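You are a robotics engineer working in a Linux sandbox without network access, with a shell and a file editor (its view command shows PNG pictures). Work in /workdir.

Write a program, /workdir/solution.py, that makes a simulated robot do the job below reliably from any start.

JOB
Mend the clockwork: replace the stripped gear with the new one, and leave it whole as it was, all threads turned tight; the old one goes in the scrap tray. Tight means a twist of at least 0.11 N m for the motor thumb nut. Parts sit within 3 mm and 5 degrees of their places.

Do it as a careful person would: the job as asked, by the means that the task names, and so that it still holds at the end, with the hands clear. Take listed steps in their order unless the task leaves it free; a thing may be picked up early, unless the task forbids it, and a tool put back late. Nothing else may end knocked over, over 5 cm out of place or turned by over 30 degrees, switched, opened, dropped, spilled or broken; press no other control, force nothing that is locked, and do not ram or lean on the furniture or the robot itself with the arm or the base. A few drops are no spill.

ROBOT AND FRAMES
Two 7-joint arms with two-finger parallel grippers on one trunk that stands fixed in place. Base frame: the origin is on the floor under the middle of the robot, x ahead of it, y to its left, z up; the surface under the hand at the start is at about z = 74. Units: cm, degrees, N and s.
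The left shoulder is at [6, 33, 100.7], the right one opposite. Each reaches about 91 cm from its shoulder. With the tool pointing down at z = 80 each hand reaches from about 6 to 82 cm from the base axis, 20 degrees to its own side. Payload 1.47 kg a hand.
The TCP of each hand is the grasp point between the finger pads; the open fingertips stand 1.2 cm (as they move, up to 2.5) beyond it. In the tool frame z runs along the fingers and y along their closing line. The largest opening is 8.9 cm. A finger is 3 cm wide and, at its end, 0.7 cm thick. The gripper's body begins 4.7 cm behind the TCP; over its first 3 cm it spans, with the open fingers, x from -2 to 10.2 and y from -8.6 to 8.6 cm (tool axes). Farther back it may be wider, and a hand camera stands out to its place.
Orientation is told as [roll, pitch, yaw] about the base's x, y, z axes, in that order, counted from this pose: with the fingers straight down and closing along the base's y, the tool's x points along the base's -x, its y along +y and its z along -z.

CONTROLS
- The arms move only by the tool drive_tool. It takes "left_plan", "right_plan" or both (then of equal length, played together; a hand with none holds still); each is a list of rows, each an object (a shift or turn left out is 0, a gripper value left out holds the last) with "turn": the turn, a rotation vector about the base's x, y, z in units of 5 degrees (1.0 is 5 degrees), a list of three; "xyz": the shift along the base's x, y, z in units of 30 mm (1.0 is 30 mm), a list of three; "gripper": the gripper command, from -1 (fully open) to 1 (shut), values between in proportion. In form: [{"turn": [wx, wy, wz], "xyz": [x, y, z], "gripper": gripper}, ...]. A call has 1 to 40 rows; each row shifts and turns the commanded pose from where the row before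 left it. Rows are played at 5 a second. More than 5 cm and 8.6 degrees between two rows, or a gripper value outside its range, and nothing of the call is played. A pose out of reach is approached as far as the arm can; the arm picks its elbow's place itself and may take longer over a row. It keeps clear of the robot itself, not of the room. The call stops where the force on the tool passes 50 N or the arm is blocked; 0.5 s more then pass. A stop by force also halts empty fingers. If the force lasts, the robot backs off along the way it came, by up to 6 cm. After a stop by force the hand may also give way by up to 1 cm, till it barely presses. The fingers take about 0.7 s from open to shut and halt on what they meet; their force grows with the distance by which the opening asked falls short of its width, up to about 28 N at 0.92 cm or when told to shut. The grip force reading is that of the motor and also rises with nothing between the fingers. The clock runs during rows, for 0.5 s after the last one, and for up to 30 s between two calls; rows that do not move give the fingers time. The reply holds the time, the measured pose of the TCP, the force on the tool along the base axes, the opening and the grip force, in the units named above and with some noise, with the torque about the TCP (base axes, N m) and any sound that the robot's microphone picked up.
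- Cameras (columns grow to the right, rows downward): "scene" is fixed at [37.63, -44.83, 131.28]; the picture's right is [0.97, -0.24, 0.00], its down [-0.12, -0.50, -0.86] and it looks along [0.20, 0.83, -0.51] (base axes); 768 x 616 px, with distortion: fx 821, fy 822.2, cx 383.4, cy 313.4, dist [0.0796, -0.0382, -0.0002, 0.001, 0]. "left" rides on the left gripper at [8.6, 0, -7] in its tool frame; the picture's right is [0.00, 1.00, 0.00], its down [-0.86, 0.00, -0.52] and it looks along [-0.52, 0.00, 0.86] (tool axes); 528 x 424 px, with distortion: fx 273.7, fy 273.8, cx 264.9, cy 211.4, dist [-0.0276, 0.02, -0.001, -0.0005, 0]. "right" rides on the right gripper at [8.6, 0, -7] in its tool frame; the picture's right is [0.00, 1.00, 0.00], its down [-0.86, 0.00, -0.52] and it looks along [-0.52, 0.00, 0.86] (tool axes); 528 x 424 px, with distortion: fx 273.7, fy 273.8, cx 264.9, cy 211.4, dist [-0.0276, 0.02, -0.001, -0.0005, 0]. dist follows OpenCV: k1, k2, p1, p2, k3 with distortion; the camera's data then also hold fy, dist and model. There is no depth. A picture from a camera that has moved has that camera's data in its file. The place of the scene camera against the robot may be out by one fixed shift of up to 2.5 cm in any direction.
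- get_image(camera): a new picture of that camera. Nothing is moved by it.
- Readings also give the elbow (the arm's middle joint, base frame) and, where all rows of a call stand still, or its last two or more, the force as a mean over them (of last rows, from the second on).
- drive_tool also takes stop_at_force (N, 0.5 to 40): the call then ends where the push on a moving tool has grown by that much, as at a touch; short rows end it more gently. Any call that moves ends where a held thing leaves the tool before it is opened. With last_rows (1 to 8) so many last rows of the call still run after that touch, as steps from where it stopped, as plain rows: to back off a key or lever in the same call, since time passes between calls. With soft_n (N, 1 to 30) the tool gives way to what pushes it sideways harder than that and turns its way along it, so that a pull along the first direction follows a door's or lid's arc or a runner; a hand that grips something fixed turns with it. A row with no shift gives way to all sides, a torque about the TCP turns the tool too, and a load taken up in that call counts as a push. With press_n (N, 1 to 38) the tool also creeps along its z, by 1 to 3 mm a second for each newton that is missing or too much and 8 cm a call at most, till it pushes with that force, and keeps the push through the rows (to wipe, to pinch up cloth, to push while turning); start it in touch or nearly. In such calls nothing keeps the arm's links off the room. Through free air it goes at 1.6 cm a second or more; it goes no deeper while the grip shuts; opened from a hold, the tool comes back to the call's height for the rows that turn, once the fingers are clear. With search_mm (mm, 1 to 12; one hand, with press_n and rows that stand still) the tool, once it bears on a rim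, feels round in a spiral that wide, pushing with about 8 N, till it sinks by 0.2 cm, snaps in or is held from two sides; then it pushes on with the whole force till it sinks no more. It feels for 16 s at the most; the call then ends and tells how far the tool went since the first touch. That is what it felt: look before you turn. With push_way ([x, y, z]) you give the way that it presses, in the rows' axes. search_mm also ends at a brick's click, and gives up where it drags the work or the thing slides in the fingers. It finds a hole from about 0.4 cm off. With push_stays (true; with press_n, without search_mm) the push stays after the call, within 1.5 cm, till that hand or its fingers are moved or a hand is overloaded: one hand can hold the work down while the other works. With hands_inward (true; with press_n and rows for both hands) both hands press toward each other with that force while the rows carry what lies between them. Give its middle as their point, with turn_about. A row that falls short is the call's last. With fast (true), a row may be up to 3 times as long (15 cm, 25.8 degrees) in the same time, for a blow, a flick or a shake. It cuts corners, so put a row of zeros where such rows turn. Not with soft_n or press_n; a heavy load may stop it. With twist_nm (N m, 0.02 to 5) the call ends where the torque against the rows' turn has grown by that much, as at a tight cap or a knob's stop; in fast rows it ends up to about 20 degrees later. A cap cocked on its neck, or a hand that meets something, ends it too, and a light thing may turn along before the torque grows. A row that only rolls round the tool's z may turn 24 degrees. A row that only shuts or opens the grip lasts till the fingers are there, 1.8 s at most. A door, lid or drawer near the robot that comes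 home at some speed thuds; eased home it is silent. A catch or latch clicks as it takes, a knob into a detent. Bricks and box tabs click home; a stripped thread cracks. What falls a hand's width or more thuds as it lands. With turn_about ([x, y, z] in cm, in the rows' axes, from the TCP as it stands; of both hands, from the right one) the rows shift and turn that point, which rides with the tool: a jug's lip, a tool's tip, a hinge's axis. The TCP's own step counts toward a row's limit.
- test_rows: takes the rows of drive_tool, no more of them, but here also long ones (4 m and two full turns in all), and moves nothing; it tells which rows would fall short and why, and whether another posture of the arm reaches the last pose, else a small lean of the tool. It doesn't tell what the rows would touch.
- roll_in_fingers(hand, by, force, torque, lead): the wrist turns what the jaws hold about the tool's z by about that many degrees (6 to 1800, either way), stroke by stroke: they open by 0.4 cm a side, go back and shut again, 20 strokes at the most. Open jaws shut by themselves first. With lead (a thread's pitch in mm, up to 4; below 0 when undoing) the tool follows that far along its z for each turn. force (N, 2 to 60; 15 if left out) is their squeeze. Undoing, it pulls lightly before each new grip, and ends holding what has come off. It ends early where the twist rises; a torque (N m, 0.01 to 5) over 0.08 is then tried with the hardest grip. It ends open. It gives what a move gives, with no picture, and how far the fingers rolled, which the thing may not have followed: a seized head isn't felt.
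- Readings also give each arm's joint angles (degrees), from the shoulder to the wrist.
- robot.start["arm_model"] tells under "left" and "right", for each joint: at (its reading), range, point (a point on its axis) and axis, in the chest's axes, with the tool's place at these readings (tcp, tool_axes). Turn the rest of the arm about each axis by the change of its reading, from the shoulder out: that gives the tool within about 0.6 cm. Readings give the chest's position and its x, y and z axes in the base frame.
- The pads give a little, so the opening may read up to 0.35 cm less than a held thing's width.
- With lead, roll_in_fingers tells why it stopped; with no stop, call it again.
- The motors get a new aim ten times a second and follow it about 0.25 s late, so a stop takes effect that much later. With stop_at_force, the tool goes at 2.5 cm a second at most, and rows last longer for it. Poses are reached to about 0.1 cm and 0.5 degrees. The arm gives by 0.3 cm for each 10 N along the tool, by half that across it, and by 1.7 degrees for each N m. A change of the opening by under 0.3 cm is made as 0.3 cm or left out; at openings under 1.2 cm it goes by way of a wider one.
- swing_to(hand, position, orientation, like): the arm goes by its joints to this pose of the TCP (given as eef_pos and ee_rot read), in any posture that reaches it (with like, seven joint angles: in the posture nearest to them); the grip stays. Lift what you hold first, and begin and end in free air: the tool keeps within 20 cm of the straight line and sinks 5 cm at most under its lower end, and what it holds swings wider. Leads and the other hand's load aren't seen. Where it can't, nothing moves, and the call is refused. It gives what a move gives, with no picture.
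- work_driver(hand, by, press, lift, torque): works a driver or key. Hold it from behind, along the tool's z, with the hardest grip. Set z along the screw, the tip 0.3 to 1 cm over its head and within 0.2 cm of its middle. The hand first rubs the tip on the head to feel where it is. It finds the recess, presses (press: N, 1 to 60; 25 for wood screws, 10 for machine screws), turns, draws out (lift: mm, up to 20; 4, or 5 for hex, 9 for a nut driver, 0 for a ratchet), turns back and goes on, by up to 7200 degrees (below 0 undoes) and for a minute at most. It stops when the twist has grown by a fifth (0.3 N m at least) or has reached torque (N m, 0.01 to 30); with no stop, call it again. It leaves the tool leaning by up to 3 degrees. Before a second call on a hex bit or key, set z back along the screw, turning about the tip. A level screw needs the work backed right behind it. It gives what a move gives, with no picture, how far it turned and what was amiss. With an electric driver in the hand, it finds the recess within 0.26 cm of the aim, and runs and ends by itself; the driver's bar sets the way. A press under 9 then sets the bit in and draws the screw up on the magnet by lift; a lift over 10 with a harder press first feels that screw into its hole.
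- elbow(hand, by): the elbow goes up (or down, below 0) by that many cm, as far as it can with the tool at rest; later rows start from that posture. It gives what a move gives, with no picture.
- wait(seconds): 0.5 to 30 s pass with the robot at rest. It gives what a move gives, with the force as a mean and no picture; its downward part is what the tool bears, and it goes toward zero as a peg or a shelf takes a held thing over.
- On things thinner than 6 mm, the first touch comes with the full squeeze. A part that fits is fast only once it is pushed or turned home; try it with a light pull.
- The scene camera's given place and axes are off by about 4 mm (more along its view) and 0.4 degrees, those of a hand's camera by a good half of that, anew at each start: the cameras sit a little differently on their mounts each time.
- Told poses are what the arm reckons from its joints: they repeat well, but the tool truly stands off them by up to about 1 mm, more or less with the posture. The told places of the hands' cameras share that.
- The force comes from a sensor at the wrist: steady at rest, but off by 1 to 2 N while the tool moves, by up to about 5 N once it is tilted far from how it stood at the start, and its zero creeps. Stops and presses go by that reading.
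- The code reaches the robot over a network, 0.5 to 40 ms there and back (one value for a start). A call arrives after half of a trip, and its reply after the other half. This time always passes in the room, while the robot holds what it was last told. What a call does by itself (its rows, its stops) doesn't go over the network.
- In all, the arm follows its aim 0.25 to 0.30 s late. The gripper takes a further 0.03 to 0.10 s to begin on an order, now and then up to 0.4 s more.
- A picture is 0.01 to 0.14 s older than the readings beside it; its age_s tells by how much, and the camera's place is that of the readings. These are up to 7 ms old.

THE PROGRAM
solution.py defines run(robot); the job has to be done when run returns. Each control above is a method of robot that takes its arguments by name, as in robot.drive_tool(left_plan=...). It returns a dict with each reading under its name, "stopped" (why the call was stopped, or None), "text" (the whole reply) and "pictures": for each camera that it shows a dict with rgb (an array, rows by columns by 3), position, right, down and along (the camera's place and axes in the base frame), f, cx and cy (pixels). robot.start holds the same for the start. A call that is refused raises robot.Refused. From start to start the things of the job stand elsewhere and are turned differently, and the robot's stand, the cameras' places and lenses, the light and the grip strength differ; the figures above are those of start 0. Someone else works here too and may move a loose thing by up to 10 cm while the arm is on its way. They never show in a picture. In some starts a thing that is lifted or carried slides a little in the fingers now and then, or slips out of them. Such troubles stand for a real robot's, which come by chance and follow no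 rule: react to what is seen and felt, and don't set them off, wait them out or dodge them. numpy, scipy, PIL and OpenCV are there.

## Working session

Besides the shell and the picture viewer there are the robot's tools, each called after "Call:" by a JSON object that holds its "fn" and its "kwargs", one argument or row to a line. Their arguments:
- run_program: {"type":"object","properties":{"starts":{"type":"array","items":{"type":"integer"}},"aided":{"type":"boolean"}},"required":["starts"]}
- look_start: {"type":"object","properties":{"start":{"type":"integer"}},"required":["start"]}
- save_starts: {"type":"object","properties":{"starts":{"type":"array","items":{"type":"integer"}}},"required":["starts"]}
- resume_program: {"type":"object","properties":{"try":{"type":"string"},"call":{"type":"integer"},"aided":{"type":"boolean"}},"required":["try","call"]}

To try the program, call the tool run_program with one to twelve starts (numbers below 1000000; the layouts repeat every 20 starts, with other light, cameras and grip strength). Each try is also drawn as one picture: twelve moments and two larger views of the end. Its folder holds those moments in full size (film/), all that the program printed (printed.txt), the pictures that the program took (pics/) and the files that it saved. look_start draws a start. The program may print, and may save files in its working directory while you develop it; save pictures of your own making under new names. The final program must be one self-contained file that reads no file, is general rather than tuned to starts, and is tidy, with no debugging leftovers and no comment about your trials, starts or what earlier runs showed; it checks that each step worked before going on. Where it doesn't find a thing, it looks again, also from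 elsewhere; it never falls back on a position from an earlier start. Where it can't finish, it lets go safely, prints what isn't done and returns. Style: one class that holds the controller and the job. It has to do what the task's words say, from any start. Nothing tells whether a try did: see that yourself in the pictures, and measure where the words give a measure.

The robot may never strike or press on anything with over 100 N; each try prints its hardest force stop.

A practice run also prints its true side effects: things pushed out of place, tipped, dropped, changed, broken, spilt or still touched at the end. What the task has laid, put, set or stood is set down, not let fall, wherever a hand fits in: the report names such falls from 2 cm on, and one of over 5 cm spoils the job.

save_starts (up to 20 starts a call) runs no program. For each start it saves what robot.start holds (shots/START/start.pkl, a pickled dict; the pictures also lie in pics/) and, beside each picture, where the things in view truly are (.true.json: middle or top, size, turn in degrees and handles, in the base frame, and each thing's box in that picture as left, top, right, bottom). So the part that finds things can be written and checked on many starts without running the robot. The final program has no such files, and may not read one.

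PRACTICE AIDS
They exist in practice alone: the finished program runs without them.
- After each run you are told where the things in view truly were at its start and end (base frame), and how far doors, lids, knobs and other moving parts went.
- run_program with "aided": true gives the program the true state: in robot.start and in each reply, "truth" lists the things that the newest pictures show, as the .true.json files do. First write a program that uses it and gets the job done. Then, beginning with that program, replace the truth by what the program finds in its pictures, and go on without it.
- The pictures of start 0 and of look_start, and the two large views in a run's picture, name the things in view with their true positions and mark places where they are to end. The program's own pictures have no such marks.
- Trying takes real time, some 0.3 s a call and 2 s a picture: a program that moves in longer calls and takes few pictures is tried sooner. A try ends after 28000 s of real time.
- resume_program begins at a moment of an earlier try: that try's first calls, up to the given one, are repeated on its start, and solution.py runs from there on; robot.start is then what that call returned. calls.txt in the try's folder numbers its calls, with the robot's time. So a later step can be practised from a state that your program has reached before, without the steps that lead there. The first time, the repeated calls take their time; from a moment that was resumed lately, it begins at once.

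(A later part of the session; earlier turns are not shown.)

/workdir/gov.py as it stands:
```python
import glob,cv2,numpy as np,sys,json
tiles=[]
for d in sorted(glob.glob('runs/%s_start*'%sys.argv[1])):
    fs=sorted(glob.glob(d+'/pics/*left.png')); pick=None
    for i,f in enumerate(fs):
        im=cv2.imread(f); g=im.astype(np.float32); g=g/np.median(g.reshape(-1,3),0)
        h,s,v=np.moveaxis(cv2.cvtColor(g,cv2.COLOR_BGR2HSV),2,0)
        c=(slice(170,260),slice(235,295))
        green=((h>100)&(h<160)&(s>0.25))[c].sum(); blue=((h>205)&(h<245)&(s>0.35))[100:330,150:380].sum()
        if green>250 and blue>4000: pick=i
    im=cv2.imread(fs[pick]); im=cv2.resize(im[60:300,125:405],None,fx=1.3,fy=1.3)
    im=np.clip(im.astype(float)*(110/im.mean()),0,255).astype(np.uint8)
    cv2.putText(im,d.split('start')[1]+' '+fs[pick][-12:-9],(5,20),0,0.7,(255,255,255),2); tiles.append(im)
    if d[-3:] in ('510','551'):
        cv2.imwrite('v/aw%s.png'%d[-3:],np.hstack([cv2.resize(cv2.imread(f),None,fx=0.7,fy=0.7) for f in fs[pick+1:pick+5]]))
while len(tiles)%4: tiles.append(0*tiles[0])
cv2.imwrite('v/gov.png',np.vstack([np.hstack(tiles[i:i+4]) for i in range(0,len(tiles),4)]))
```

Call:
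{"fn": "run_program", "kwargs": {
  "starts": [612,653,694,735,776,817,858,899,940,988,1030,1071]
}}

```text
start 612: the program ran to its end; ended at 894 s after 539 calls; force stops 0; side effects: none; picture: runs/041_start612/film.png
truly, at the start (base frame, cm): red spring barrel middle [49.1, 14.2, 77.5], turned -90.0 degrees; steel double gear middle [45.3, 14.2, 78.5], turned -90.0 degrees; new gear middle [49.7, 28.2, 75.1], turned 141.0 degrees; green governor middle [45.3, 8.3, 79.0], turned -90.0 degrees; yellow motor cover middle [45.3, 11.6, 79.6], turned -90.0 degrees; motor winder middle [49.1, 14.2, 80.5], turned -90.0 degrees; motor thumb nut middle [45.3, 17.8, 80.8], turned -90.0 degrees; motor thumb nut middle [45.3, 5.4, 80.8], turned -90.0 degrees; stripped gear middle [45.3, 11.2, 78.8], turned -90.0 degrees; scrap tray top [36.0, 31.0, 74.4], turned 162.0 degrees; red wheelset middle [52.3, -15.9, 76.6], turned -90.0 degrees; boiler collar middle [43.3, -14.5, 74.4], turned -90.0 degrees; motor base middle [45.3, 11.6, 77.7], turned -90.0 degrees; green boiler middle [35.8, -17.7, 76.3], turned -90.0 degrees; red wheelset middle [52.3, -21.5, 76.6], turned -90.0 degrees; boiler collar middle [43.3, -20.7, 74.4], turned -90.0 degrees
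truly, at the end (base frame, cm): red spring barrel middle [49.0, 14.3, 77.5], turned -90.0 degrees; steel double gear middle [45.2, 14.3, 78.5], turned -90.0 degrees; new gear middle [45.2, 11.3, 78.8], turned 141.0 degrees; green governor middle [45.3, 8.4, 79.0], turned -81.0 degrees; yellow motor cover middle [45.2, 11.7, 79.6], turned -90.0 degrees; motor winder middle [49.0, 14.3, 80.5], turned -90.0 degrees; motor thumb nut middle [45.2, 17.9, 80.8], turned 112.0 degrees; motor thumb nut middle [45.2, 5.5, 80.8], turned 94.0 degrees; stripped gear middle [36.1, 31.0, 75.5], turned -93.0 degrees; scrap tray top [36.0, 31.0, 74.4], turned 162.0 degrees; scrap tray middle [36.0, 31.0, 75.1], turned 162.0 degrees; motor base middle [45.2, 11.7, 77.7], turned -90.0 degrees; engine frame middle [30.3, -46.5, 78.5], turned -90.0 degrees; roof screw middle [34.8, -63.9, 75.2], turned -90.0 degrees; roof screw middle [34.8, -67.1, 75.2], turned -90.0 degrees; screw stand middle [34.8, -65.5, 74.5], turned -90.0 degrees
the jaws shut to 0.0 cm on the new gear
the governor has shifted in the fingers
the first thumb nut slipped out of the fingers
The clockwork is mended.

start 653: the program ran to its end; ended at 903 s after 554 calls; force stops 0; side effects: none; picture: runs/041_start653/film.png
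truly, at the start (base frame, cm): red spring barrel middle [49.1, 19.2, 77.5], turned -90.0 degrees; steel double gear middle [45.3, 19.2, 78.5], turned -90.0 degrees; new gear middle [30.8, 27.9, 75.1], turned 14.0 degrees; green governor middle [45.3, 13.3, 79.0], turned -90.0 degrees; yellow motor cover middle [45.3, 16.6, 79.6], turned -90.0 degrees; motor winder middle [49.1, 19.2, 80.5], turned -90.0 degrees; motor thumb nut middle [45.3, 22.8, 80.8], turned -90.0 degrees; motor thumb nut middle [45.3, 10.4, 80.8], turned -90.0 degrees; stripped gear middle [45.3, 16.2, 78.8], turned -90.0 degrees; scrap tray top [39.9, 40.1, 74.4], turned -7.0 degrees; scrap tray middle [39.9, 40.1, 75.1], turned -7.0 degrees; red wheelset middle [52.3, -10.9, 76.6], turned -90.0 degrees; boiler collar middle [43.3, -9.5, 74.4], turned -90.0 degrees; red wheelset middle [52.3, -16.5, 76.6], turned -90.0 degrees; clockwork leaflet middle [67.1, 18.2, 87.3], turned -99.0 degrees; motor base middle [45.3, 16.6, 77.7], turned -90.0 degrees
truly, at the end (base frame, cm): red spring barrel middle [49.1, 19.2, 77.5], turned -90.0 degrees; steel double gear middle [45.2, 19.2, 78.5], turned -12.0 degrees; new gear middle [45.3, 16.2, 78.8], turned 12.0 degrees; yellow motor cover middle [45.2, 16.6, 79.6], turned -90.0 degrees; motor winder middle [49.1, 19.2, 80.5], turned -90.0 degrees; motor thumb nut middle [45.3, 22.8, 80.8], turned -58.0 degrees; motor thumb nut middle [45.2, 10.4, 80.8], turned 118.0 degrees; stripped gear middle [39.9, 40.4, 75.5], turned -126.0 degrees; scrap tray top [39.9, 40.1, 74.4], turned -7.0 degrees; scrap tray middle [39.9, 40.1, 75.1], turned -7.0 degrees; motor base middle [45.3, 16.6, 77.7], turned -90.0 degrees; engine frame middle [30.3, -41.5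, 78.5], turned -90.0 degrees; roof screw middle [34.8, -58.9, 75.2], turned -90.0 degrees; roof screw middle [34.8, -62.1, 75.2], turned -90.0 degrees; screw stand middle [34.8, -60.5, 74.5], turned -90.0 degrees; green coal bunker middle [43.3, -59.5, 75.3], turned -90.0 degrees
the governor slipped out of the fingers
the jaws shut to 0.0 cm on the new gear
the second thumb nut slipped out of the fingers
the second thumb nut slipped out of the fingers
The clockwork is mended.

start 694: the program ran to its end; ended at 692 s after 418 calls; force stops 0; side effects: none; picture: runs/041_start694/film.png
truly, at the start (base frame, cm): red spring barrel middle [69.1, 14.2, 77.5], turned -90.0 degrees; steel double gear middle [65.3, 14.2, 78.5], turned -90.0 degrees; new gear middle [70.2, 25.5, 75.1], turned -158.0 degrees; yellow motor cover middle [65.3, 11.6, 79.6], turned -90.0 degrees; motor winder middle [69.1, 14.2, 80.5], turned -90.0 degrees; motor thumb nut middle [65.3, 17.8, 80.8], turned -90.0 degrees; motor thumb nut middle [65.3, 5.4, 80.8], turned -90.0 degrees; stripped gear middle [65.3, 11.2, 78.8], turned -90.0 degrees; scrap tray top [59.0, 35.9, 74.4], turned -165.0 degrees; scrap tray middle [59.0, 35.9, 75.1], turned -165.0 degrees; red buffer beam middle [47.8, -14.0, 74.5], turned -90.0 degrees; red buffer beam middle [47.8, -20.5, 74.5], turned -90.0 degrees; green boiler middle [55.8, -17.7, 76.3], turned -90.0 degrees; steel whistle middle [47.8, -27.5, 75.2], turned -90.0 degrees; boiler collar middle [63.3, -14.5, 74.4], turned -90.0 degrees; motor base middle [65.3, 11.6, 77.7], turned -90.0 degrees
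truly, at the end (base frame, cm): red spring barrel middle [69.1, 14.2, 77.5], turned -90.0 degrees; steel double gear middle [65.3, 14.2, 78.5], turned -90.0 degrees; new gear middle [65.2, 11.2, 78.8], turned -158.0 degrees; yellow motor cover middle [65.3, 11.7, 79.6], turned -90.0 degrees; motor winder middle [69.1, 14.2, 80.5], turned -90.0 degrees; motor thumb nut middle [65.3, 17.8, 80.8], turned 96.0 degrees; motor thumb nut middle [65.3, 5.4, 80.8], turned 112.0 degrees; stripped gear middle [59.1, 36.3, 75.5], turned -44.0 degrees; scrap tray top [59.0, 35.9, 74.4], turned -165.0 degrees; scrap tray middle [59.0, 35.9, 75.1], turned -165.0 degrees; motor base middle [65.3, 11.6, 77.7], turned -90.0 degrees; engine frame middle [50.3, -46.5, 78.5], turned -90.0 degrees; roof screw middle [54.8, -63.9, 75.2], turned -90.0 degrees; roof screw middle [54.8, -67.1, 75.2], turned -90.0 degrees; white lantern middle [47.8, -32.5, 75.1], turned -90.0 degrees; screw stand middle [54.8, -65.5, 74.5], turned -90.0 degrees
the cover slipped out of the fingers
the second thumb nut has shifted in the fingers
The clockwork is mended.

start 735: the program ran to its end; ended at 645 s after 389 calls; force stops 0; side effects: none; picture: runs/041_start735/film.png
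truly, at the start (base frame, cm): red spring barrel middle [54.1, 19.2, 77.5], turned -90.0 degrees; steel double gear middle [50.3, 19.2, 78.5], turned -90.0 degrees; new gear middle [51.0, 31.8, 75.1], turned -34.0 degrees; green governor middle [50.3, 13.3, 79.0], turned -90.0 degrees; yellow motor cover middle [50.3, 16.6, 79.6], turned -90.0 degrees; motor winder middle [54.1, 19.2, 80.5], turned -90.0 degrees; motor thumb nut middle [50.3, 22.8, 80.8], turned -90.0 degrees; motor thumb nut middle [50.3, 10.4, 80.8], turned -90.0 degrees; stripped gear middle [50.3, 16.2, 78.8], turned -90.0 degrees; scrap tray top [36.8, 32.0, 74.4], turned -90.0 degrees; boiler collar middle [48.3, -9.5, 74.4], turned -90.0 degrees; red wheelset middle [57.3, -10.9, 76.6], turned -90.0 degrees; green boiler middle [40.8, -12.7, 76.3], turned -90.0 degrees; scrap tray middle [36.8, 32.0, 75.1], turned -90.0 degrees; motor base middle [50.3, 16.6, 77.7], turned -90.0 degrees; boiler collar middle [48.3, -15.7, 74.4], turned -90.0 degrees
truly, at the end (base frame, cm): red spring barrel middle [54.1, 19.1, 77.5], turned -90.0 degrees; steel double gear middle [50.3, 19.1, 78.5], turned -90.0 degrees; new gear middle [50.3, 16.2, 78.8], turned -33.0 degrees; green governor middle [50.3, 13.3, 79.0], turned -90.0 degrees; yellow motor cover middle [50.3, 16.5, 79.6], turned -90.0 degrees; motor winder middle [54.1, 19.1, 80.5], turned -90.0 degrees; motor thumb nut middle [50.3, 22.7, 80.8], turned 93.0 degrees; motor thumb nut middle [50.3, 10.3, 80.8], turned 120.0 degrees; stripped gear middle [36.9, 32.2, 75.5], turned -90.0 degrees; scrap tray top [36.8, 32.0, 74.4], turned -90.0 degrees; scrap tray middle [36.8, 32.0, 75.1], turned -90.0 degrees; motor base middle [50.3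, 16.5, 77.7], turned -90.0 degrees; engine frame middle [35.3, -41.5, 78.5], turned -90.0 degrees; roof screw middle [39.8, -58.9, 75.2], turned -90.0 degrees; roof screw middle [39.8, -62.1, 75.2], turned -90.0 degrees; screw stand middle [39.8, -60.5, 74.5], turned -90.0 degrees
The clockwork is mended.

start 776: the program ran to its end; ended at 697 s after 426 calls; force stops 0; side effects: none; picture: runs/041_start776/film.png
truly, at the start (base frame, cm): red spring barrel middle [49.1, 14.2, 77.5], turned -90.0 degrees; steel double gear middle [45.3, 14.2, 78.5], turned -90.0 degrees; new gear middle [49.3, 24.7, 75.1], turned -139.0 degrees; green governor middle [45.3, 8.3, 79.0], turned -90.0 degrees; yellow motor cover middle [45.3, 11.6, 79.6], turned -90.0 degrees; motor winder middle [49.1, 14.2, 80.5], turned -90.0 degrees; motor thumb nut middle [45.3, 17.8, 80.8], turned -90.0 degrees; motor thumb nut middle [45.3, 5.4, 80.8], turned -90.0 degrees; stripped gear middle [45.3, 11.2, 78.8], turned -90.0 degrees; scrap tray top [34.6, 28.1, 74.4], turned -80.0 degrees; scrap tray middle [34.6, 28.1, 75.1], turned -80.0 degrees; red wheelset middle [52.3, -15.9, 76.6], turned -90.0 degrees; motor base middle [45.3, 11.6, 77.7], turned -90.0 degrees; boiler collar middle [43.3, -14.5, 74.4], turned -90.0 degrees; clockwork leaflet middle [66.4, 13.3, 87.3], turned -94.0 degrees; green boiler middle [35.8, -17.7, 76.3], turned -90.0 degrees
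truly, at the end (base frame, cm): red spring barrel middle [49.1, 14.2, 77.5], turned -90.0 degrees; steel double gear middle [45.3, 14.2, 78.5], turned -90.0 degrees; new gear middle [45.3, 11.2, 78.8], turned -139.0 degrees; yellow motor cover middle [45.4, 11.6, 79.6], turned -90.0 degrees; motor winder middle [49.1, 14.2, 80.5], turned -90.0 degrees; motor thumb nut middle [45.3, 17.8, 80.8], turned 98.0 degrees; motor thumb nut middle [45.3, 5.4, 80.8], turned 120.0 degrees; stripped gear middle [34.7, 28.4, 75.5], turned -93.0 degrees; scrap tray top [34.6, 28.1, 74.4], turned -81.0 degrees; scrap tray middle [34.6, 28.1, 75.1], turned -81.0 degrees; motor base middle [45.3, 11.6, 77.7], turned -90.0 degrees; engine frame middle [30.3, -46.5, 78.5], turned -90.0 degrees; roof screw middle [34.8, -63.9, 75.2], turned -90.0 degrees; roof screw middle [34.8, -67.1, 75.2], turned -90.0 degrees; screw stand middle [34.8, -65.5, 74.5], turned -90.0 degrees; green coal bunker middle [43.3, -64.5, 75.3], turned -90.0 degrees
the jaws shut to 0.55 cm on the second thumb nut
The clockwork is mended.

start 817: the program ran to its end; ended at 629 s after 378 calls; force stops 0; side effects: none; picture: runs/041_start817/film.png
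truly, at the start (base frame, cm): red spring barrel middle [54.1, 19.2, 77.5], turned -90.0 degrees; steel double gear middle [50.3, 19.2, 78.5], turned -90.0 degrees; new gear middle [61.9, 18.3, 75.1], turned -156.0 degrees; green governor middle [50.3, 13.3, 79.0], turned -90.0 degrees; yellow motor cover middle [50.3, 16.6, 79.6], turned -90.0 degrees; motor winder middle [54.1, 19.2, 80.5], turned -90.0 degrees; motor thumb nut middle [50.3, 22.8, 80.8], turned -90.0 degrees; motor thumb nut middle [50.3, 10.4, 80.8], turned -90.0 degrees; stripped gear middle [50.3, 16.2, 78.8], turned -90.0 degrees; scrap tray top [48.0, 40.0, 74.4], turned -43.0 degrees; boiler collar middle [48.3, -9.5, 74.4], turned -90.0 degrees; red wheelset middle [57.3, -10.9, 76.6], turned -90.0 degrees; green boiler middle [40.8, -12.7, 76.3], turned -90.0 degrees; motor base middle [50.3, 16.6, 77.7], turned -90.0 degrees; red buffer beam middle [32.8, -9.0, 74.5], turned -90.0 degrees; boiler collar middle [48.3, -15.7, 74.4], turned -90.0 degrees
truly, at the end (base frame, cm): red spring barrel middle [54.0, 19.3, 77.5], turned -90.0 degrees; steel double gear middle [50.2, 19.3, 78.5], turned -90.0 degrees; new gear middle [50.2, 16.3, 78.8], turned -157.0 degrees; green governor middle [50.3, 13.3, 79.0], turned -90.0 degrees; yellow motor cover middle [50.3, 16.6, 79.6], turned -90.0 degrees; motor winder middle [54.0, 19.3, 80.5], turned -90.0 degrees; motor thumb nut middle [50.2, 22.9, 80.8], turned 100.0 degrees; motor thumb nut middle [50.2, 10.5, 80.8], turned 118.0 degrees; stripped gear middle [48.1, 40.2, 75.5], turned -87.0 degrees; scrap tray top [48.0, 40.0, 74.4], turned -43.0 degrees; scrap tray middle [48.0, 40.0, 75.1], turned -43.0 degrees; motor base middle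 [50.2, 16.7, 77.7], turned -90.0 degrees; engine frame middle [35.3, -41.5, 78.5], turned -90.0 degrees; roof screw middle [39.8, -58.9, 75.2], turned -90.0 degrees; roof screw middle [39.8, -62.1, 75.2], turned -90.0 degrees; screw stand middle [39.8, -60.5, 74.5], turned -90.0 degrees
The clockwork is mended.

start 858: the program ran to its end; ended at 646 s after 390 calls; force stops 0; side effects: none; picture: runs/041_start858/film.png
truly, at the start (base frame, cm): red spring barrel middle [59.1, 14.2, 77.5], turned -90.0 degrees; steel double gear middle [55.3, 14.2, 78.5], turned -90.0 degrees; new gear middle [57.8, 40.1, 75.1], turned -40.0 degrees; green governor middle [55.3, 8.3, 79.0], turned -90.0 degrees; yellow motor cover middle [55.3, 11.6, 79.6], turned -90.0 degrees; motor winder middle [59.1, 14.2, 80.5], turned -90.0 degrees; motor thumb nut middle [55.3, 17.8, 80.8], turned -90.0 degrees; motor thumb nut middle [55.3, 5.4, 80.8], turned -90.0 degrees; stripped gear middle [55.3, 11.2, 78.8], turned -90.0 degrees; scrap tray top [41.8, 27.0, 74.4], turned -90.0 degrees; motor base middle [55.3, 11.6, 77.7], turned -90.0 degrees; boiler collar middle [53.3, -14.5, 74.4], turned -90.0 degrees; red wheelset middle [62.3, -15.9, 76.6], turned -90.0 degrees; green boiler middle [45.8, -17.7, 76.3], turned -90.0 degrees; scrap tray middle [41.8, 27.0, 75.1], turned -90.0 degrees; red buffer beam middle [37.8, -14.0, 74.5], turned -90.0 degrees
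truly, at the end (base frame, cm): red spring barrel middle [59.1, 14.1, 77.5], turned -90.0 degrees; steel double gear middle [55.3, 14.2, 78.5], turned -90.0 degrees; new gear middle [55.3, 11.2, 78.8], turned 140.0 degrees; yellow motor cover middle [55.3, 11.6, 79.6], turned -90.0 degrees; motor winder middle [59.1, 14.1, 80.5], turned -90.0 degrees; motor thumb nut middle [55.3, 17.8, 80.8], turned 110.0 degrees; motor thumb nut middle [55.3, 5.4, 80.8], turned 118.0 degrees; stripped gear middle [41.9, 27.2, 75.5], turned -90.0 degrees; scrap tray top [41.8, 27.0, 74.4], turned -90.0 degrees; scrap tray middle [41.8, 27.0, 75.1], turned -90.0 degrees; motor base middle [55.3, 11.6, 77.7], turned -90.0 degrees; engine frame middle [40.3, -46.5, 78.5], turned -90.0 degrees; roof screw middle [44.8, -63.9, 75.2], turned -90.0 degrees; roof screw middle [44.8, -67.1, 75.2], turned -90.0 degrees; screw stand middle [44.8, -65.5, 74.5], turned -90.0 degrees; white lantern middle [37.8, -32.5, 75.1], turned -90.0 degrees
The clockwork is mended.

start 899: the program ran to its end; ended at 644 s after 388 calls; force stops 0; side effects: none; picture: runs/041_start899/film.png
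truly, at the start (base frame, cm): red spring barrel middle [49.1, 14.2, 77.5], turned -90.0 degrees; steel double gear middle [45.3, 14.2, 78.5], turned -90.0 degrees; new gear middle [31.2, -5.1, 75.1], turned -116.0 degrees; green governor middle [45.3, 8.3, 79.0], turned -90.0 degrees; yellow motor cover middle [45.3, 11.6, 79.6], turned -90.0 degrees; motor winder middle [49.1, 14.2, 80.5], turned -90.0 degrees; motor thumb nut middle [45.3, 17.8, 80.8], turned -90.0 degrees; motor thumb nut middle [45.3, 5.4, 80.8], turned -90.0 degrees; stripped gear middle [45.3, 11.2, 78.8], turned -90.0 degrees; scrap tray top [44.9, 34.8, 74.4], turned 99.0 degrees; red wheelset middle [52.3, -15.9, 76.6], turned -90.0 degrees; scrap tray middle [44.9, 34.8, 75.1], turned 99.0 degrees; boiler collar middle [43.3, -14.5, 74.4], turned -90.0 degrees; green boiler middle [35.8, -17.7, 76.3], turned -90.0 degrees; red wheelset middle [52.3, -21.5, 76.6], turned -90.0 degrees; boiler collar middle [43.3, -20.7, 74.4], turned -90.0 degrees
truly, at the end (base frame, cm): red spring barrel middle [49.0, 14.2, 77.5], turned -90.0 degrees; steel double gear middle [45.2, 14.2, 78.5], turned -90.0 degrees; new gear middle [45.2, 11.2, 78.8], turned -115.0 degrees; yellow motor cover middle [45.2, 11.6, 79.6], turned -90.0 degrees; motor winder middle [49.0, 14.2, 80.5], turned -90.0 degrees; motor thumb nut middle [45.2, 17.8, 80.8], turned 104.0 degrees; motor thumb nut middle [45.3, 5.4, 80.8], turned 123.0 degrees; stripped gear middle [44.9, 35.2, 75.5], turned -84.0 degrees; scrap tray top [44.9, 34.8, 74.4], turned 99.0 degrees; scrap tray middle [44.9, 34.8, 75.1], turned 99.0 degrees; clockwork leaflet middle [65.9, 20.8, 87.3], turned -87.0 degrees; engine frame middle [30.3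, -46.5, 78.5], turned -90.0 degrees; motor base middle [45.2, 11.6, 77.7], turned -90.0 degrees; roof screw middle [34.8, -63.9, 75.2], turned -90.0 degrees; roof screw middle [34.8, -67.1, 75.2], turned -90.0 degrees; screw stand middle [34.8, -65.5, 74.5], turned -90.0 degrees
The clockwork is mended.

start 940: the program ran to its end; ended at 675 s after 398 calls; force stops 0; side effects: none; picture: runs/041_start940/film.png
truly, at the start (base frame, cm): red spring barrel middle [69.1, 14.2, 77.5], turned -90.0 degrees; steel double gear middle [65.3, 14.2, 78.5], turned -90.0 degrees; new gear middle [60.7, 35.3, 75.1], turned -82.0 degrees; yellow motor cover middle [65.3, 11.6, 79.6], turned -90.0 degrees; motor winder middle [69.1, 14.2, 80.5], turned -90.0 degrees; motor thumb nut middle [65.3, 17.8, 80.8], turned -90.0 degrees; motor thumb nut middle [65.3, 5.4, 80.8], turned -90.0 degrees; stripped gear middle [65.3, 11.2, 78.8], turned -90.0 degrees; scrap tray top [51.8, 27.0, 74.4], turned -90.0 degrees; scrap tray middle [51.8, 27.0, 75.1], turned -90.0 degrees; red buffer beam middle [47.8, -14.0, 74.5], turned -90.0 degrees; green boiler middle [55.8, -17.7, 76.3], turned -90.0 degrees; red buffer beam middle [47.8, -20.5, 74.5], turned -90.0 degrees; boiler collar middle [63.3, -14.5, 74.4], turned -90.0 degrees; motor base middle [65.3, 11.6, 77.7], turned -90.0 degrees; steel whistle middle [47.8, -27.5, 75.2], turned -90.0 degrees
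truly, at the end (base frame, cm): red spring barrel middle [69.1, 14.2, 77.5], turned -90.0 degrees; steel double gear middle [65.3, 14.1, 78.5], turned -90.0 degrees; new gear middle [65.3, 11.2, 78.8], turned -82.0 degrees; yellow motor cover middle [65.3, 11.6, 79.6], turned -90.0 degrees; motor winder middle [69.1, 14.1, 80.5], turned -90.0 degrees; motor thumb nut middle [65.3, 17.7, 80.8], turned 100.0 degrees; motor thumb nut middle [65.3, 5.3, 80.8], turned 119.0 degrees; stripped gear middle [51.9, 27.2, 75.5], turned -90.0 degrees; scrap tray top [51.8, 27.0, 74.4], turned -90.0 degrees; scrap tray middle [51.8, 27.0, 75.1], turned -90.0 degrees; motor base middle [65.3, 11.5, 77.7], turned -90.0 degrees; engine frame middle [50.3, -46.5, 78.5], turned -90.0 degrees; clockwork leaflet middle [86.2, 19.3, 87.3], turned -92.0 degrees; roof screw middle [54.8, -63.9, 75.2], turned -90.0 degrees; roof screw middle [54.8, -67.1, 75.2], turned -90.0 degrees; white lantern middle [47.8, -32.5, 75.1], turned -90.0 degrees
the jaws shut to 1.4 cm on the governor
The clockwork is mended.

start 988: the program ran to its end; ended at 674 s after 403 calls; force stops 0; side effects: none; picture: runs/041_start988/film.png
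truly, at the start (base frame, cm): red spring barrel middle [69.1, 14.2, 77.5], turned -90.0 degrees; steel double gear middle [65.3, 14.2, 78.5], turned -90.0 degrees; new gear middle [61.8, 32.8, 75.1], turned -79.0 degrees; yellow motor cover middle [65.3, 11.6, 79.6], turned -90.0 degrees; motor winder middle [69.1, 14.2, 80.5], turned -90.0 degrees; motor thumb nut middle [65.3, 17.8, 80.8], turned -90.0 degrees; motor thumb nut middle [65.3, 5.4, 80.8], turned -90.0 degrees; stripped gear middle [65.3, 11.2, 78.8], turned -90.0 degrees; scrap tray top [51.8, 27.0, 74.4], turned -90.0 degrees; red buffer beam middle [47.8, -14.0, 74.5], turned -90.0 degrees; green boiler middle [55.8, -17.7, 76.3], turned -90.0 degrees; red buffer beam middle [47.8, -20.5, 74.5], turned -90.0 degrees; boiler collar middle [63.3, -14.5, 74.4], turned -90.0 degrees; steel whistle middle [47.8, -27.5, 75.2], turned -90.0 degrees; boiler collar middle [63.3, -20.7, 74.4], turned -90.0 degrees; scrap tray middle [51.8, 27.0, 75.1], turned -90.0 degrees
truly, at the end (base frame, cm): red spring barrel middle [69.1, 14.2, 77.5], turned -90.0 degrees; steel double gear middle [65.3, 14.2, 78.5], turned -90.0 degrees; new gear middle [65.3, 11.2, 78.8], turned -79.0 degrees; yellow motor cover middle [65.3, 11.6, 79.6], turned -90.0 degrees; motor winder middle [69.1, 14.2, 80.5], turned -90.0 degrees; motor thumb nut middle [65.3, 17.8, 80.8], turned 92.0 degrees; motor thumb nut middle [65.2, 5.4, 80.8], turned 116.0 degrees; stripped gear middle [51.9, 27.1, 75.5], turned -90.0 degrees; scrap tray top [51.8, 27.0, 74.4], turned -90.0 degrees; scrap tray middle [51.8, 27.0, 75.1], turned -90.0 degrees; motor base middle [65.3, 11.6, 77.7], turned -90.0 degrees; engine frame middle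 [50.3, -46.5, 78.5], turned -90.0 degrees; roof screw middle [54.8, -63.9, 75.2], turned -90.0 degrees; roof screw middle [54.8, -67.1, 75.2], turned -90.0 degrees; white lantern middle [47.8, -32.5, 75.1], turned -90.0 degrees; screw stand middle [54.8, -65.5, 74.5], turned -90.0 degrees
the second thumb nut has shifted in the fingers
The clockwork is mended.

start 1030: the program ran to its end; ended at 726 s after 441 calls; force stops 0; side effects: none; picture: runs/041_start1030/film.png
truly, at the start (base frame, cm): red spring barrel middle [69.1, 14.2, 77.5], turned -90.0 degrees; steel double gear middle [65.3, 14.2, 78.5], turned -90.0 degrees; new gear middle [70.2, -0.9, 75.1], turned 4.0 degrees; yellow motor cover middle [65.3, 11.6, 79.6], turned -90.0 degrees; motor winder middle [69.1, 14.2, 80.5], turned -90.0 degrees; motor thumb nut middle [65.3, 17.8, 80.8], turned -90.0 degrees; motor thumb nut middle [65.3, 5.4, 80.8], turned -90.0 degrees; stripped gear middle [65.3, 11.2, 78.8], turned -90.0 degrees; scrap tray top [55.8, 31.4, 74.4], turned 69.0 degrees; scrap tray middle [55.8, 31.4, 75.1], turned 69.0 degrees; red buffer beam middle [47.8, -14.0, 74.5], turned -90.0 degrees; green boiler middle [55.8, -17.7, 76.3], turned -90.0 degrees; red buffer beam middle [47.8, -20.5, 74.5], turned -90.0 degrees; steel whistle middle [47.8, -27.5, 75.2], turned -90.0 degrees; boiler collar middle [63.3, -14.5, 74.4], turned -90.0 degrees; boiler collar middle [63.3, -20.7, 74.4], turned -90.0 degrees
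truly, at the end (base frame, cm): red spring barrel middle [69.1, 14.2, 77.5], turned -90.0 degrees; steel double gear middle [65.3, 14.2, 78.5], turned -90.0 degrees; new gear middle [65.4, 11.2, 78.8], turned 106.0 degrees; yellow motor cover middle [65.4, 11.5, 79.6], turned -90.0 degrees; motor winder middle [69.1, 14.2, 80.5], turned -90.0 degrees; motor thumb nut middle [65.3, 17.8, 80.8], turned 95.0 degrees; motor thumb nut middle [65.4, 5.4, 80.8], turned 113.0 degrees; stripped gear middle [56.1, 31.5, 75.5], turned -86.0 degrees; scrap tray top [55.8, 31.4, 74.4], turned 69.0 degrees; scrap tray middle [55.8, 31.4, 75.1], turned 69.0 degrees; motor base middle [65.4, 11.6, 77.7], turned -90.0 degrees; engine frame middle [50.3, -46.5, 78.5], turned -90.0 degrees; roof screw middle [54.8, -63.9, 75.2], turned -90.0 degrees; roof screw middle [54.8, -67.1, 75.2], turned -90.0 degrees; white lantern middle [47.8, -32.5, 75.1], turned -90.0 degrees; screw stand middle [54.8, -65.5, 74.5], turned -90.0 degrees
the stripped gear slipped out of the fingers
the new gear stands in an awkward place
The clockwork is mended.

start 1071: the program ran to its end; ended at 633 s after 388 calls; force stops 0; side effects: none; picture: runs/041_start1071/film.png
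truly, at the start (base frame, cm): red spring barrel middle [59.1, 19.2, 77.5], turned -90.0 degrees; steel double gear middle [55.3, 19.2, 78.5], turned -90.0 degrees; new gear middle [60.2, 34.5, 75.1], turned 115.0 degrees; green governor middle [55.3, 13.3, 79.0], turned -90.0 degrees; yellow motor cover middle [55.3, 16.6, 79.6], turned -90.0 degrees; motor winder middle [59.1, 19.2, 80.5], turned -90.0 degrees; motor thumb nut middle [55.3, 22.8, 80.8], turned -90.0 degrees; motor thumb nut middle [55.3, 10.4, 80.8], turned -90.0 degrees; stripped gear middle [55.3, 16.2, 78.8], turned -90.0 degrees; scrap tray top [41.8, 32.0, 74.4], turned -90.0 degrees; green boiler middle [45.8, -12.7, 76.3], turned -90.0 degrees; boiler collar middle [53.3, -9.5, 74.4], turned -90.0 degrees; red buffer beam middle [37.8, -9.0, 74.5], turned -90.0 degrees; boiler collar middle [53.3, -15.7, 74.4], turned -90.0 degrees; red wheelset middle [62.3, -10.9, 76.6], turned -90.0 degrees; red buffer beam middle [37.8, -15.5, 74.5], turned -90.0 degrees
truly, at the end (base frame, cm): red spring barrel middle [59.0, 19.2, 77.5], turned -90.0 degrees; steel double gear middle [55.2, 19.2, 78.5], turned -90.0 degrees; new gear middle [55.2, 16.2, 78.8], turned 115.0 degrees; green governor middle [55.2, 13.3, 79.0], turned -90.0 degrees; yellow motor cover middle [55.2, 16.6, 79.6], turned -90.0 degrees; motor winder middle [59.0, 19.2, 80.5], turned -90.0 degrees; motor thumb nut middle [55.2, 22.8, 80.8], turned 96.0 degrees; motor thumb nut middle [55.2, 10.4, 80.8], turned 114.0 degrees; stripped gear middle [41.9, 32.2, 75.5], turned -90.0 degrees; scrap tray top [41.8, 32.0, 74.4], turned -90.0 degrees; scrap tray middle [41.8, 32.0, 75.1], turned -90.0 degrees; motor base middle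 [55.2, 16.6, 77.7], turned -90.0 degrees; engine frame middle [40.3, -41.5, 78.5], turned -90.0 degrees; roof screw middle [44.8, -58.9, 75.2], turned -90.0 degrees; roof screw middle [44.8, -62.1, 75.2], turned -90.0 degrees; screw stand middle [44.8, -60.5, 74.5], turned -90.0 degrees
The clockwork is mended.
```

```bash
cd /workdir && cmp solution.py final_v2.py && echo same && python3 gov.py 041 && ls -la v/gov.png && wc -l solution.py && grep -n "open(\|truth\|pickle\|imwrite\|np.save" solution.py | head
```

```text
same
-rw-r--r-- 1 agent agent 2042341 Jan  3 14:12 v/gov.png
1515 solution.py
```

View /workdir/v/gov.png

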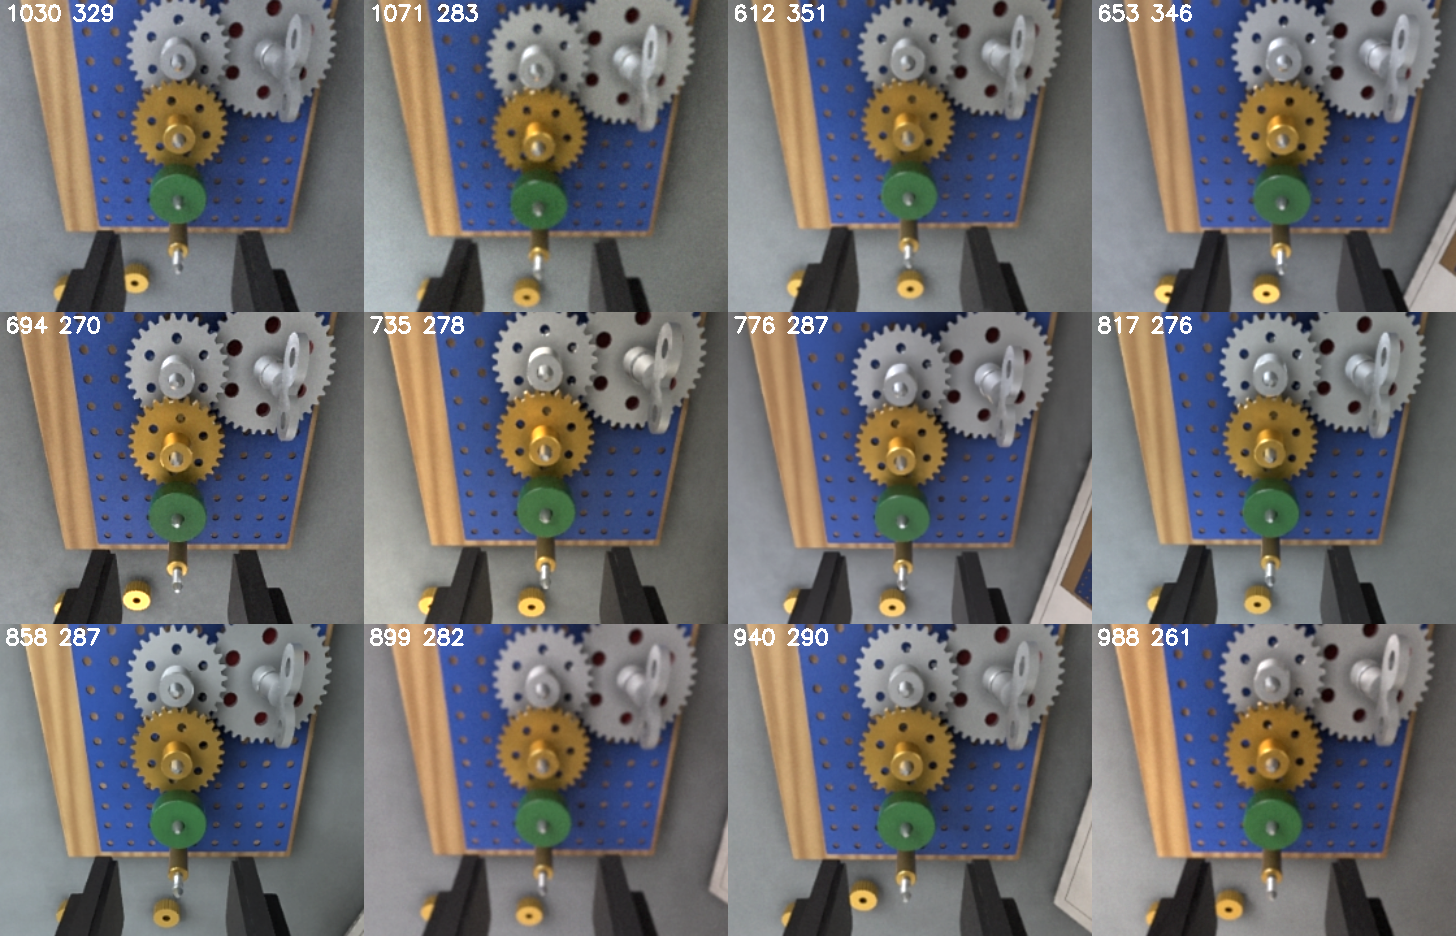

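```bash
cd /workdir && cat gov.py && ls && grep -n "#" solution.py | head -80
```

```text
import glob,cv2,numpy as np,sys,json
tiles=[]
for d in sorted(glob.glob('runs/%s_start*'%sys.argv[1])):
    fs=sorted(glob.glob(d+'/pics/*left.png')); pick=None
    for i,f in enumerate(fs):
        im=cv2.imread(f); g=im.astype(np.float32); g=g/np.median(g.reshape(-1,3),0)
        h,s,v=np.moveaxis(cv2.cvtColor(g,cv2.COLOR_BGR2HSV),2,0)
        c=(slice(170,260),slice(235,295))
        green=((h>100)&(h<160)&(s>0.25))[c].sum(); blue=((h>205)&(h<245)&(s>0.35))[100:330,150:380].sum()
        if green>250 and blue>4000: pick=i
    im=cv2.imread(fs[pick]); im=cv2.resize(im[60:300,125:405],None,fx=1.3,fy=1.3)
    im=np.clip(im.astype(float)*(110/im.mean()),0,255).astype(np.uint8)
    cv2.putText(im,d.split('start')[1]+' '+fs[pick][-12:-9],(5,20),0,0.7,(255,255,255),2); tiles.append(im)
    if d[-3:] in ('510','551'):
        cv2.imwrite('v/aw%s.png'%d[-3:],np.hstack([cv2.resize(cv2.imread(f),None,fx=0.7,fy=0.7) for f in fs[pick+1:pick+5]]))
while len(tiles)%4: tiles.append(0*tiles[0])
cv2.imwrite('v/gov.png',np.vstack([np.hstack(tiles[i:i+4]) for i in range(0,len(tiles),4)]))
build.py
core.py
core_v1.py
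core_v2.py
core_v3.py
core_v4.py
core_v5.py
core_v6.py
crop.py
dev
ed.py
ev.py
ex1.py
ex2.py
ex3.py
ex4.py
ex5.py
final_v1.py
final_v2.py
gov.py
kin.py
lib.py
mk.py
mont.py
mounts.pkl
ortho.py
p1.py
pics
pm.py
proto.py
rel.py
runs
shots
solution.py
start0
t1.py
t10.py
t11.py
t12.py
t13.py
t14.py
t15.py
t16.py
t17.py
t18.py
t2.py
t3.py
t4.py
t5.py
t6.py
t7.py
t8.py
t9.py
v
vis.py
15:TRAVEL = TABLE + 12.5           # height of the TCP at which a held part clears the motor
18:UPRIGHT_REACH = 69.0            # from the shoulder; farther out the tool has to lean
19:WRIST = 24.7                    # from the TCP to the wrist's centre
21:SLACK = 1.2                     # by so much the jaws open wider than a part, and are asked to shut narrower
22:WRIST_RANGE = (-125, 160)       # yaws of the tool, counted from the middle of the last joint's range
23:PITCHES = np.arange(-25, 71, 5)     # at which a part can be set down; above 0 the camera is raised
26:WORK_YAW = -90.0                # the camera on the motor's +y side, the jaws across the cover
27:RIGHT_PARK = np.array([30.0, -54.0, TABLE + 32])    # out of the way of the left wrist, however it leans
28:HAND_MARGIN, ELBOW_MARGIN = 4.0, 7.0    # by which they keep off the table's left edge
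29:ELBOW_DRIFT = np.array([2, 2, 0.6, 0.15, 0.6, 0.6, 0.6])    # how far the elbow may wander for each unit of a move
32:# Hue range and saturation range of each material, after white balance.
38:# Weights of red, green and blue under which a hole in that material stands out best.
41:# half: half sizes; bulk, top, grasp: heights of the widest portion, the top and the TCP over the foot;
42:# width: the jaws' gap on it; profile: radius, top and whether it has the part's colour, from the foot up;
43:# seat: y and foot height on the motor; shelf: where to park it, in the motor's frame.
57:# How a part sits in the hand: the jaws' gap, and its bulk's middle and its rotation in the hand's frame.
60:# What stays on the motor: x, y, half sizes, lowest and highest height, and the colour if a part may be taken for it.
61:# Studs and axles are stouter than in life, so that they cannot pass between the points of the hand's model.
63:    (0, 0, (7.0, 8.2), 0, 1.8, 'wood'), (0.9, 0, (5.6, 7.5), 1.8, 1.9, 'blue'),     # base and plate
64:    (0, -6.2, (0.55,), 1.9, 6.0, 'brass'), (0, 6.2, (0.55,), 1.9, 6.0, 'brass'),    # posts
65:    (0, -6.2, (0.45,), 6.0, 7.4, None), (0, 6.2, (0.45,), 6.0, 7.4, None),          # studs
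66:    (0, -0.4, (0.45,), 1.9, 3.7, 'brass'), (0, -0.4, (0.45,), 3.7, 6.55, None),     # the gear's axle
67:    (0, -3.3, (0.45,), 1.9, 6.55, None),                                            # the governor's axle
68:    (0, 2.6, (2.1,), 3.2, 4.6, None), (0, 2.6, (0.7,), 4.6, 6.55, None),            # steel gear
69:    (3.8, 2.6, (2.8,), 1.9, 4.2, None), (3.8, 2.6, (1.75,), 4.2, 8.1, None),        # barrel and winder
76:COVER_GRIP = -1.2               # y of the grip on the cover, clear of the winder
77:END_GRIP = 6.0                  # from its middle to the grip by which it is turned over
78:STRIPE = 4.45                   # y of its dark stripe
80:PIN_HEIGHT = 7.4                # the studs' tips
87:TIGHT_SPOT = 0.15               # the crowding from which the fingers have no room at a part
88:DRAG = 4.0                      # how far a part is drawn out of such a spot
89:ATTEMPTS = 10                   # at each step
92:STROKE = 216                    # one turn of the wrist on a nut
94:TIGHT, TIGHT_ENOUGH = 0.18, 0.13    # N m
96:# Where the TCP goes to look: for the motor (x, y), and from the motor on (x, y and the tool's yaw).
103:CELL = 0.5                      # the map of the free table top
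231:        self.aim = self.measured_aim(WORK_YAW)  # commanded position, yaw and tilt of the tool
232:        self.lean = LEVEL                   # the tilt that moves are to end with
233:        self.way_back = None                # the aim from which a move that ran into something began
234:        self.mount = np.zeros(6)            # correction of the camera's told place and axes
240:        self.places = {}                    # poses of the things that stand upright on the table
241:        self.astray = {}                    # where parts that lie anyhow were last
242:        self.unloaded = 0.0                 # the upward force on the tool before the jaws shut
243:        self.setbacks = 0                   # in the present step
244:        self.view = None                    # the latest picture
247:        self.bare = self.free.copy()        # the cells that were ever seen free
249:        self.left_edge = SHOULDER[1] + 17   # taken to be close until it is seen
251:    # ---------------------------------------------------------------- the arm
435:    # ------------------------------------------------------------- the camera
616:    # ------------------------------------------------- the map of the table top
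742:    # ---------------------------------------------------------- finding things
892:    # ---------------------------------------------------------- handling parts
1126:    # ------------------------------------------------- parts that have fallen
1408:    # ------------------------------------------------------------------ the job
```

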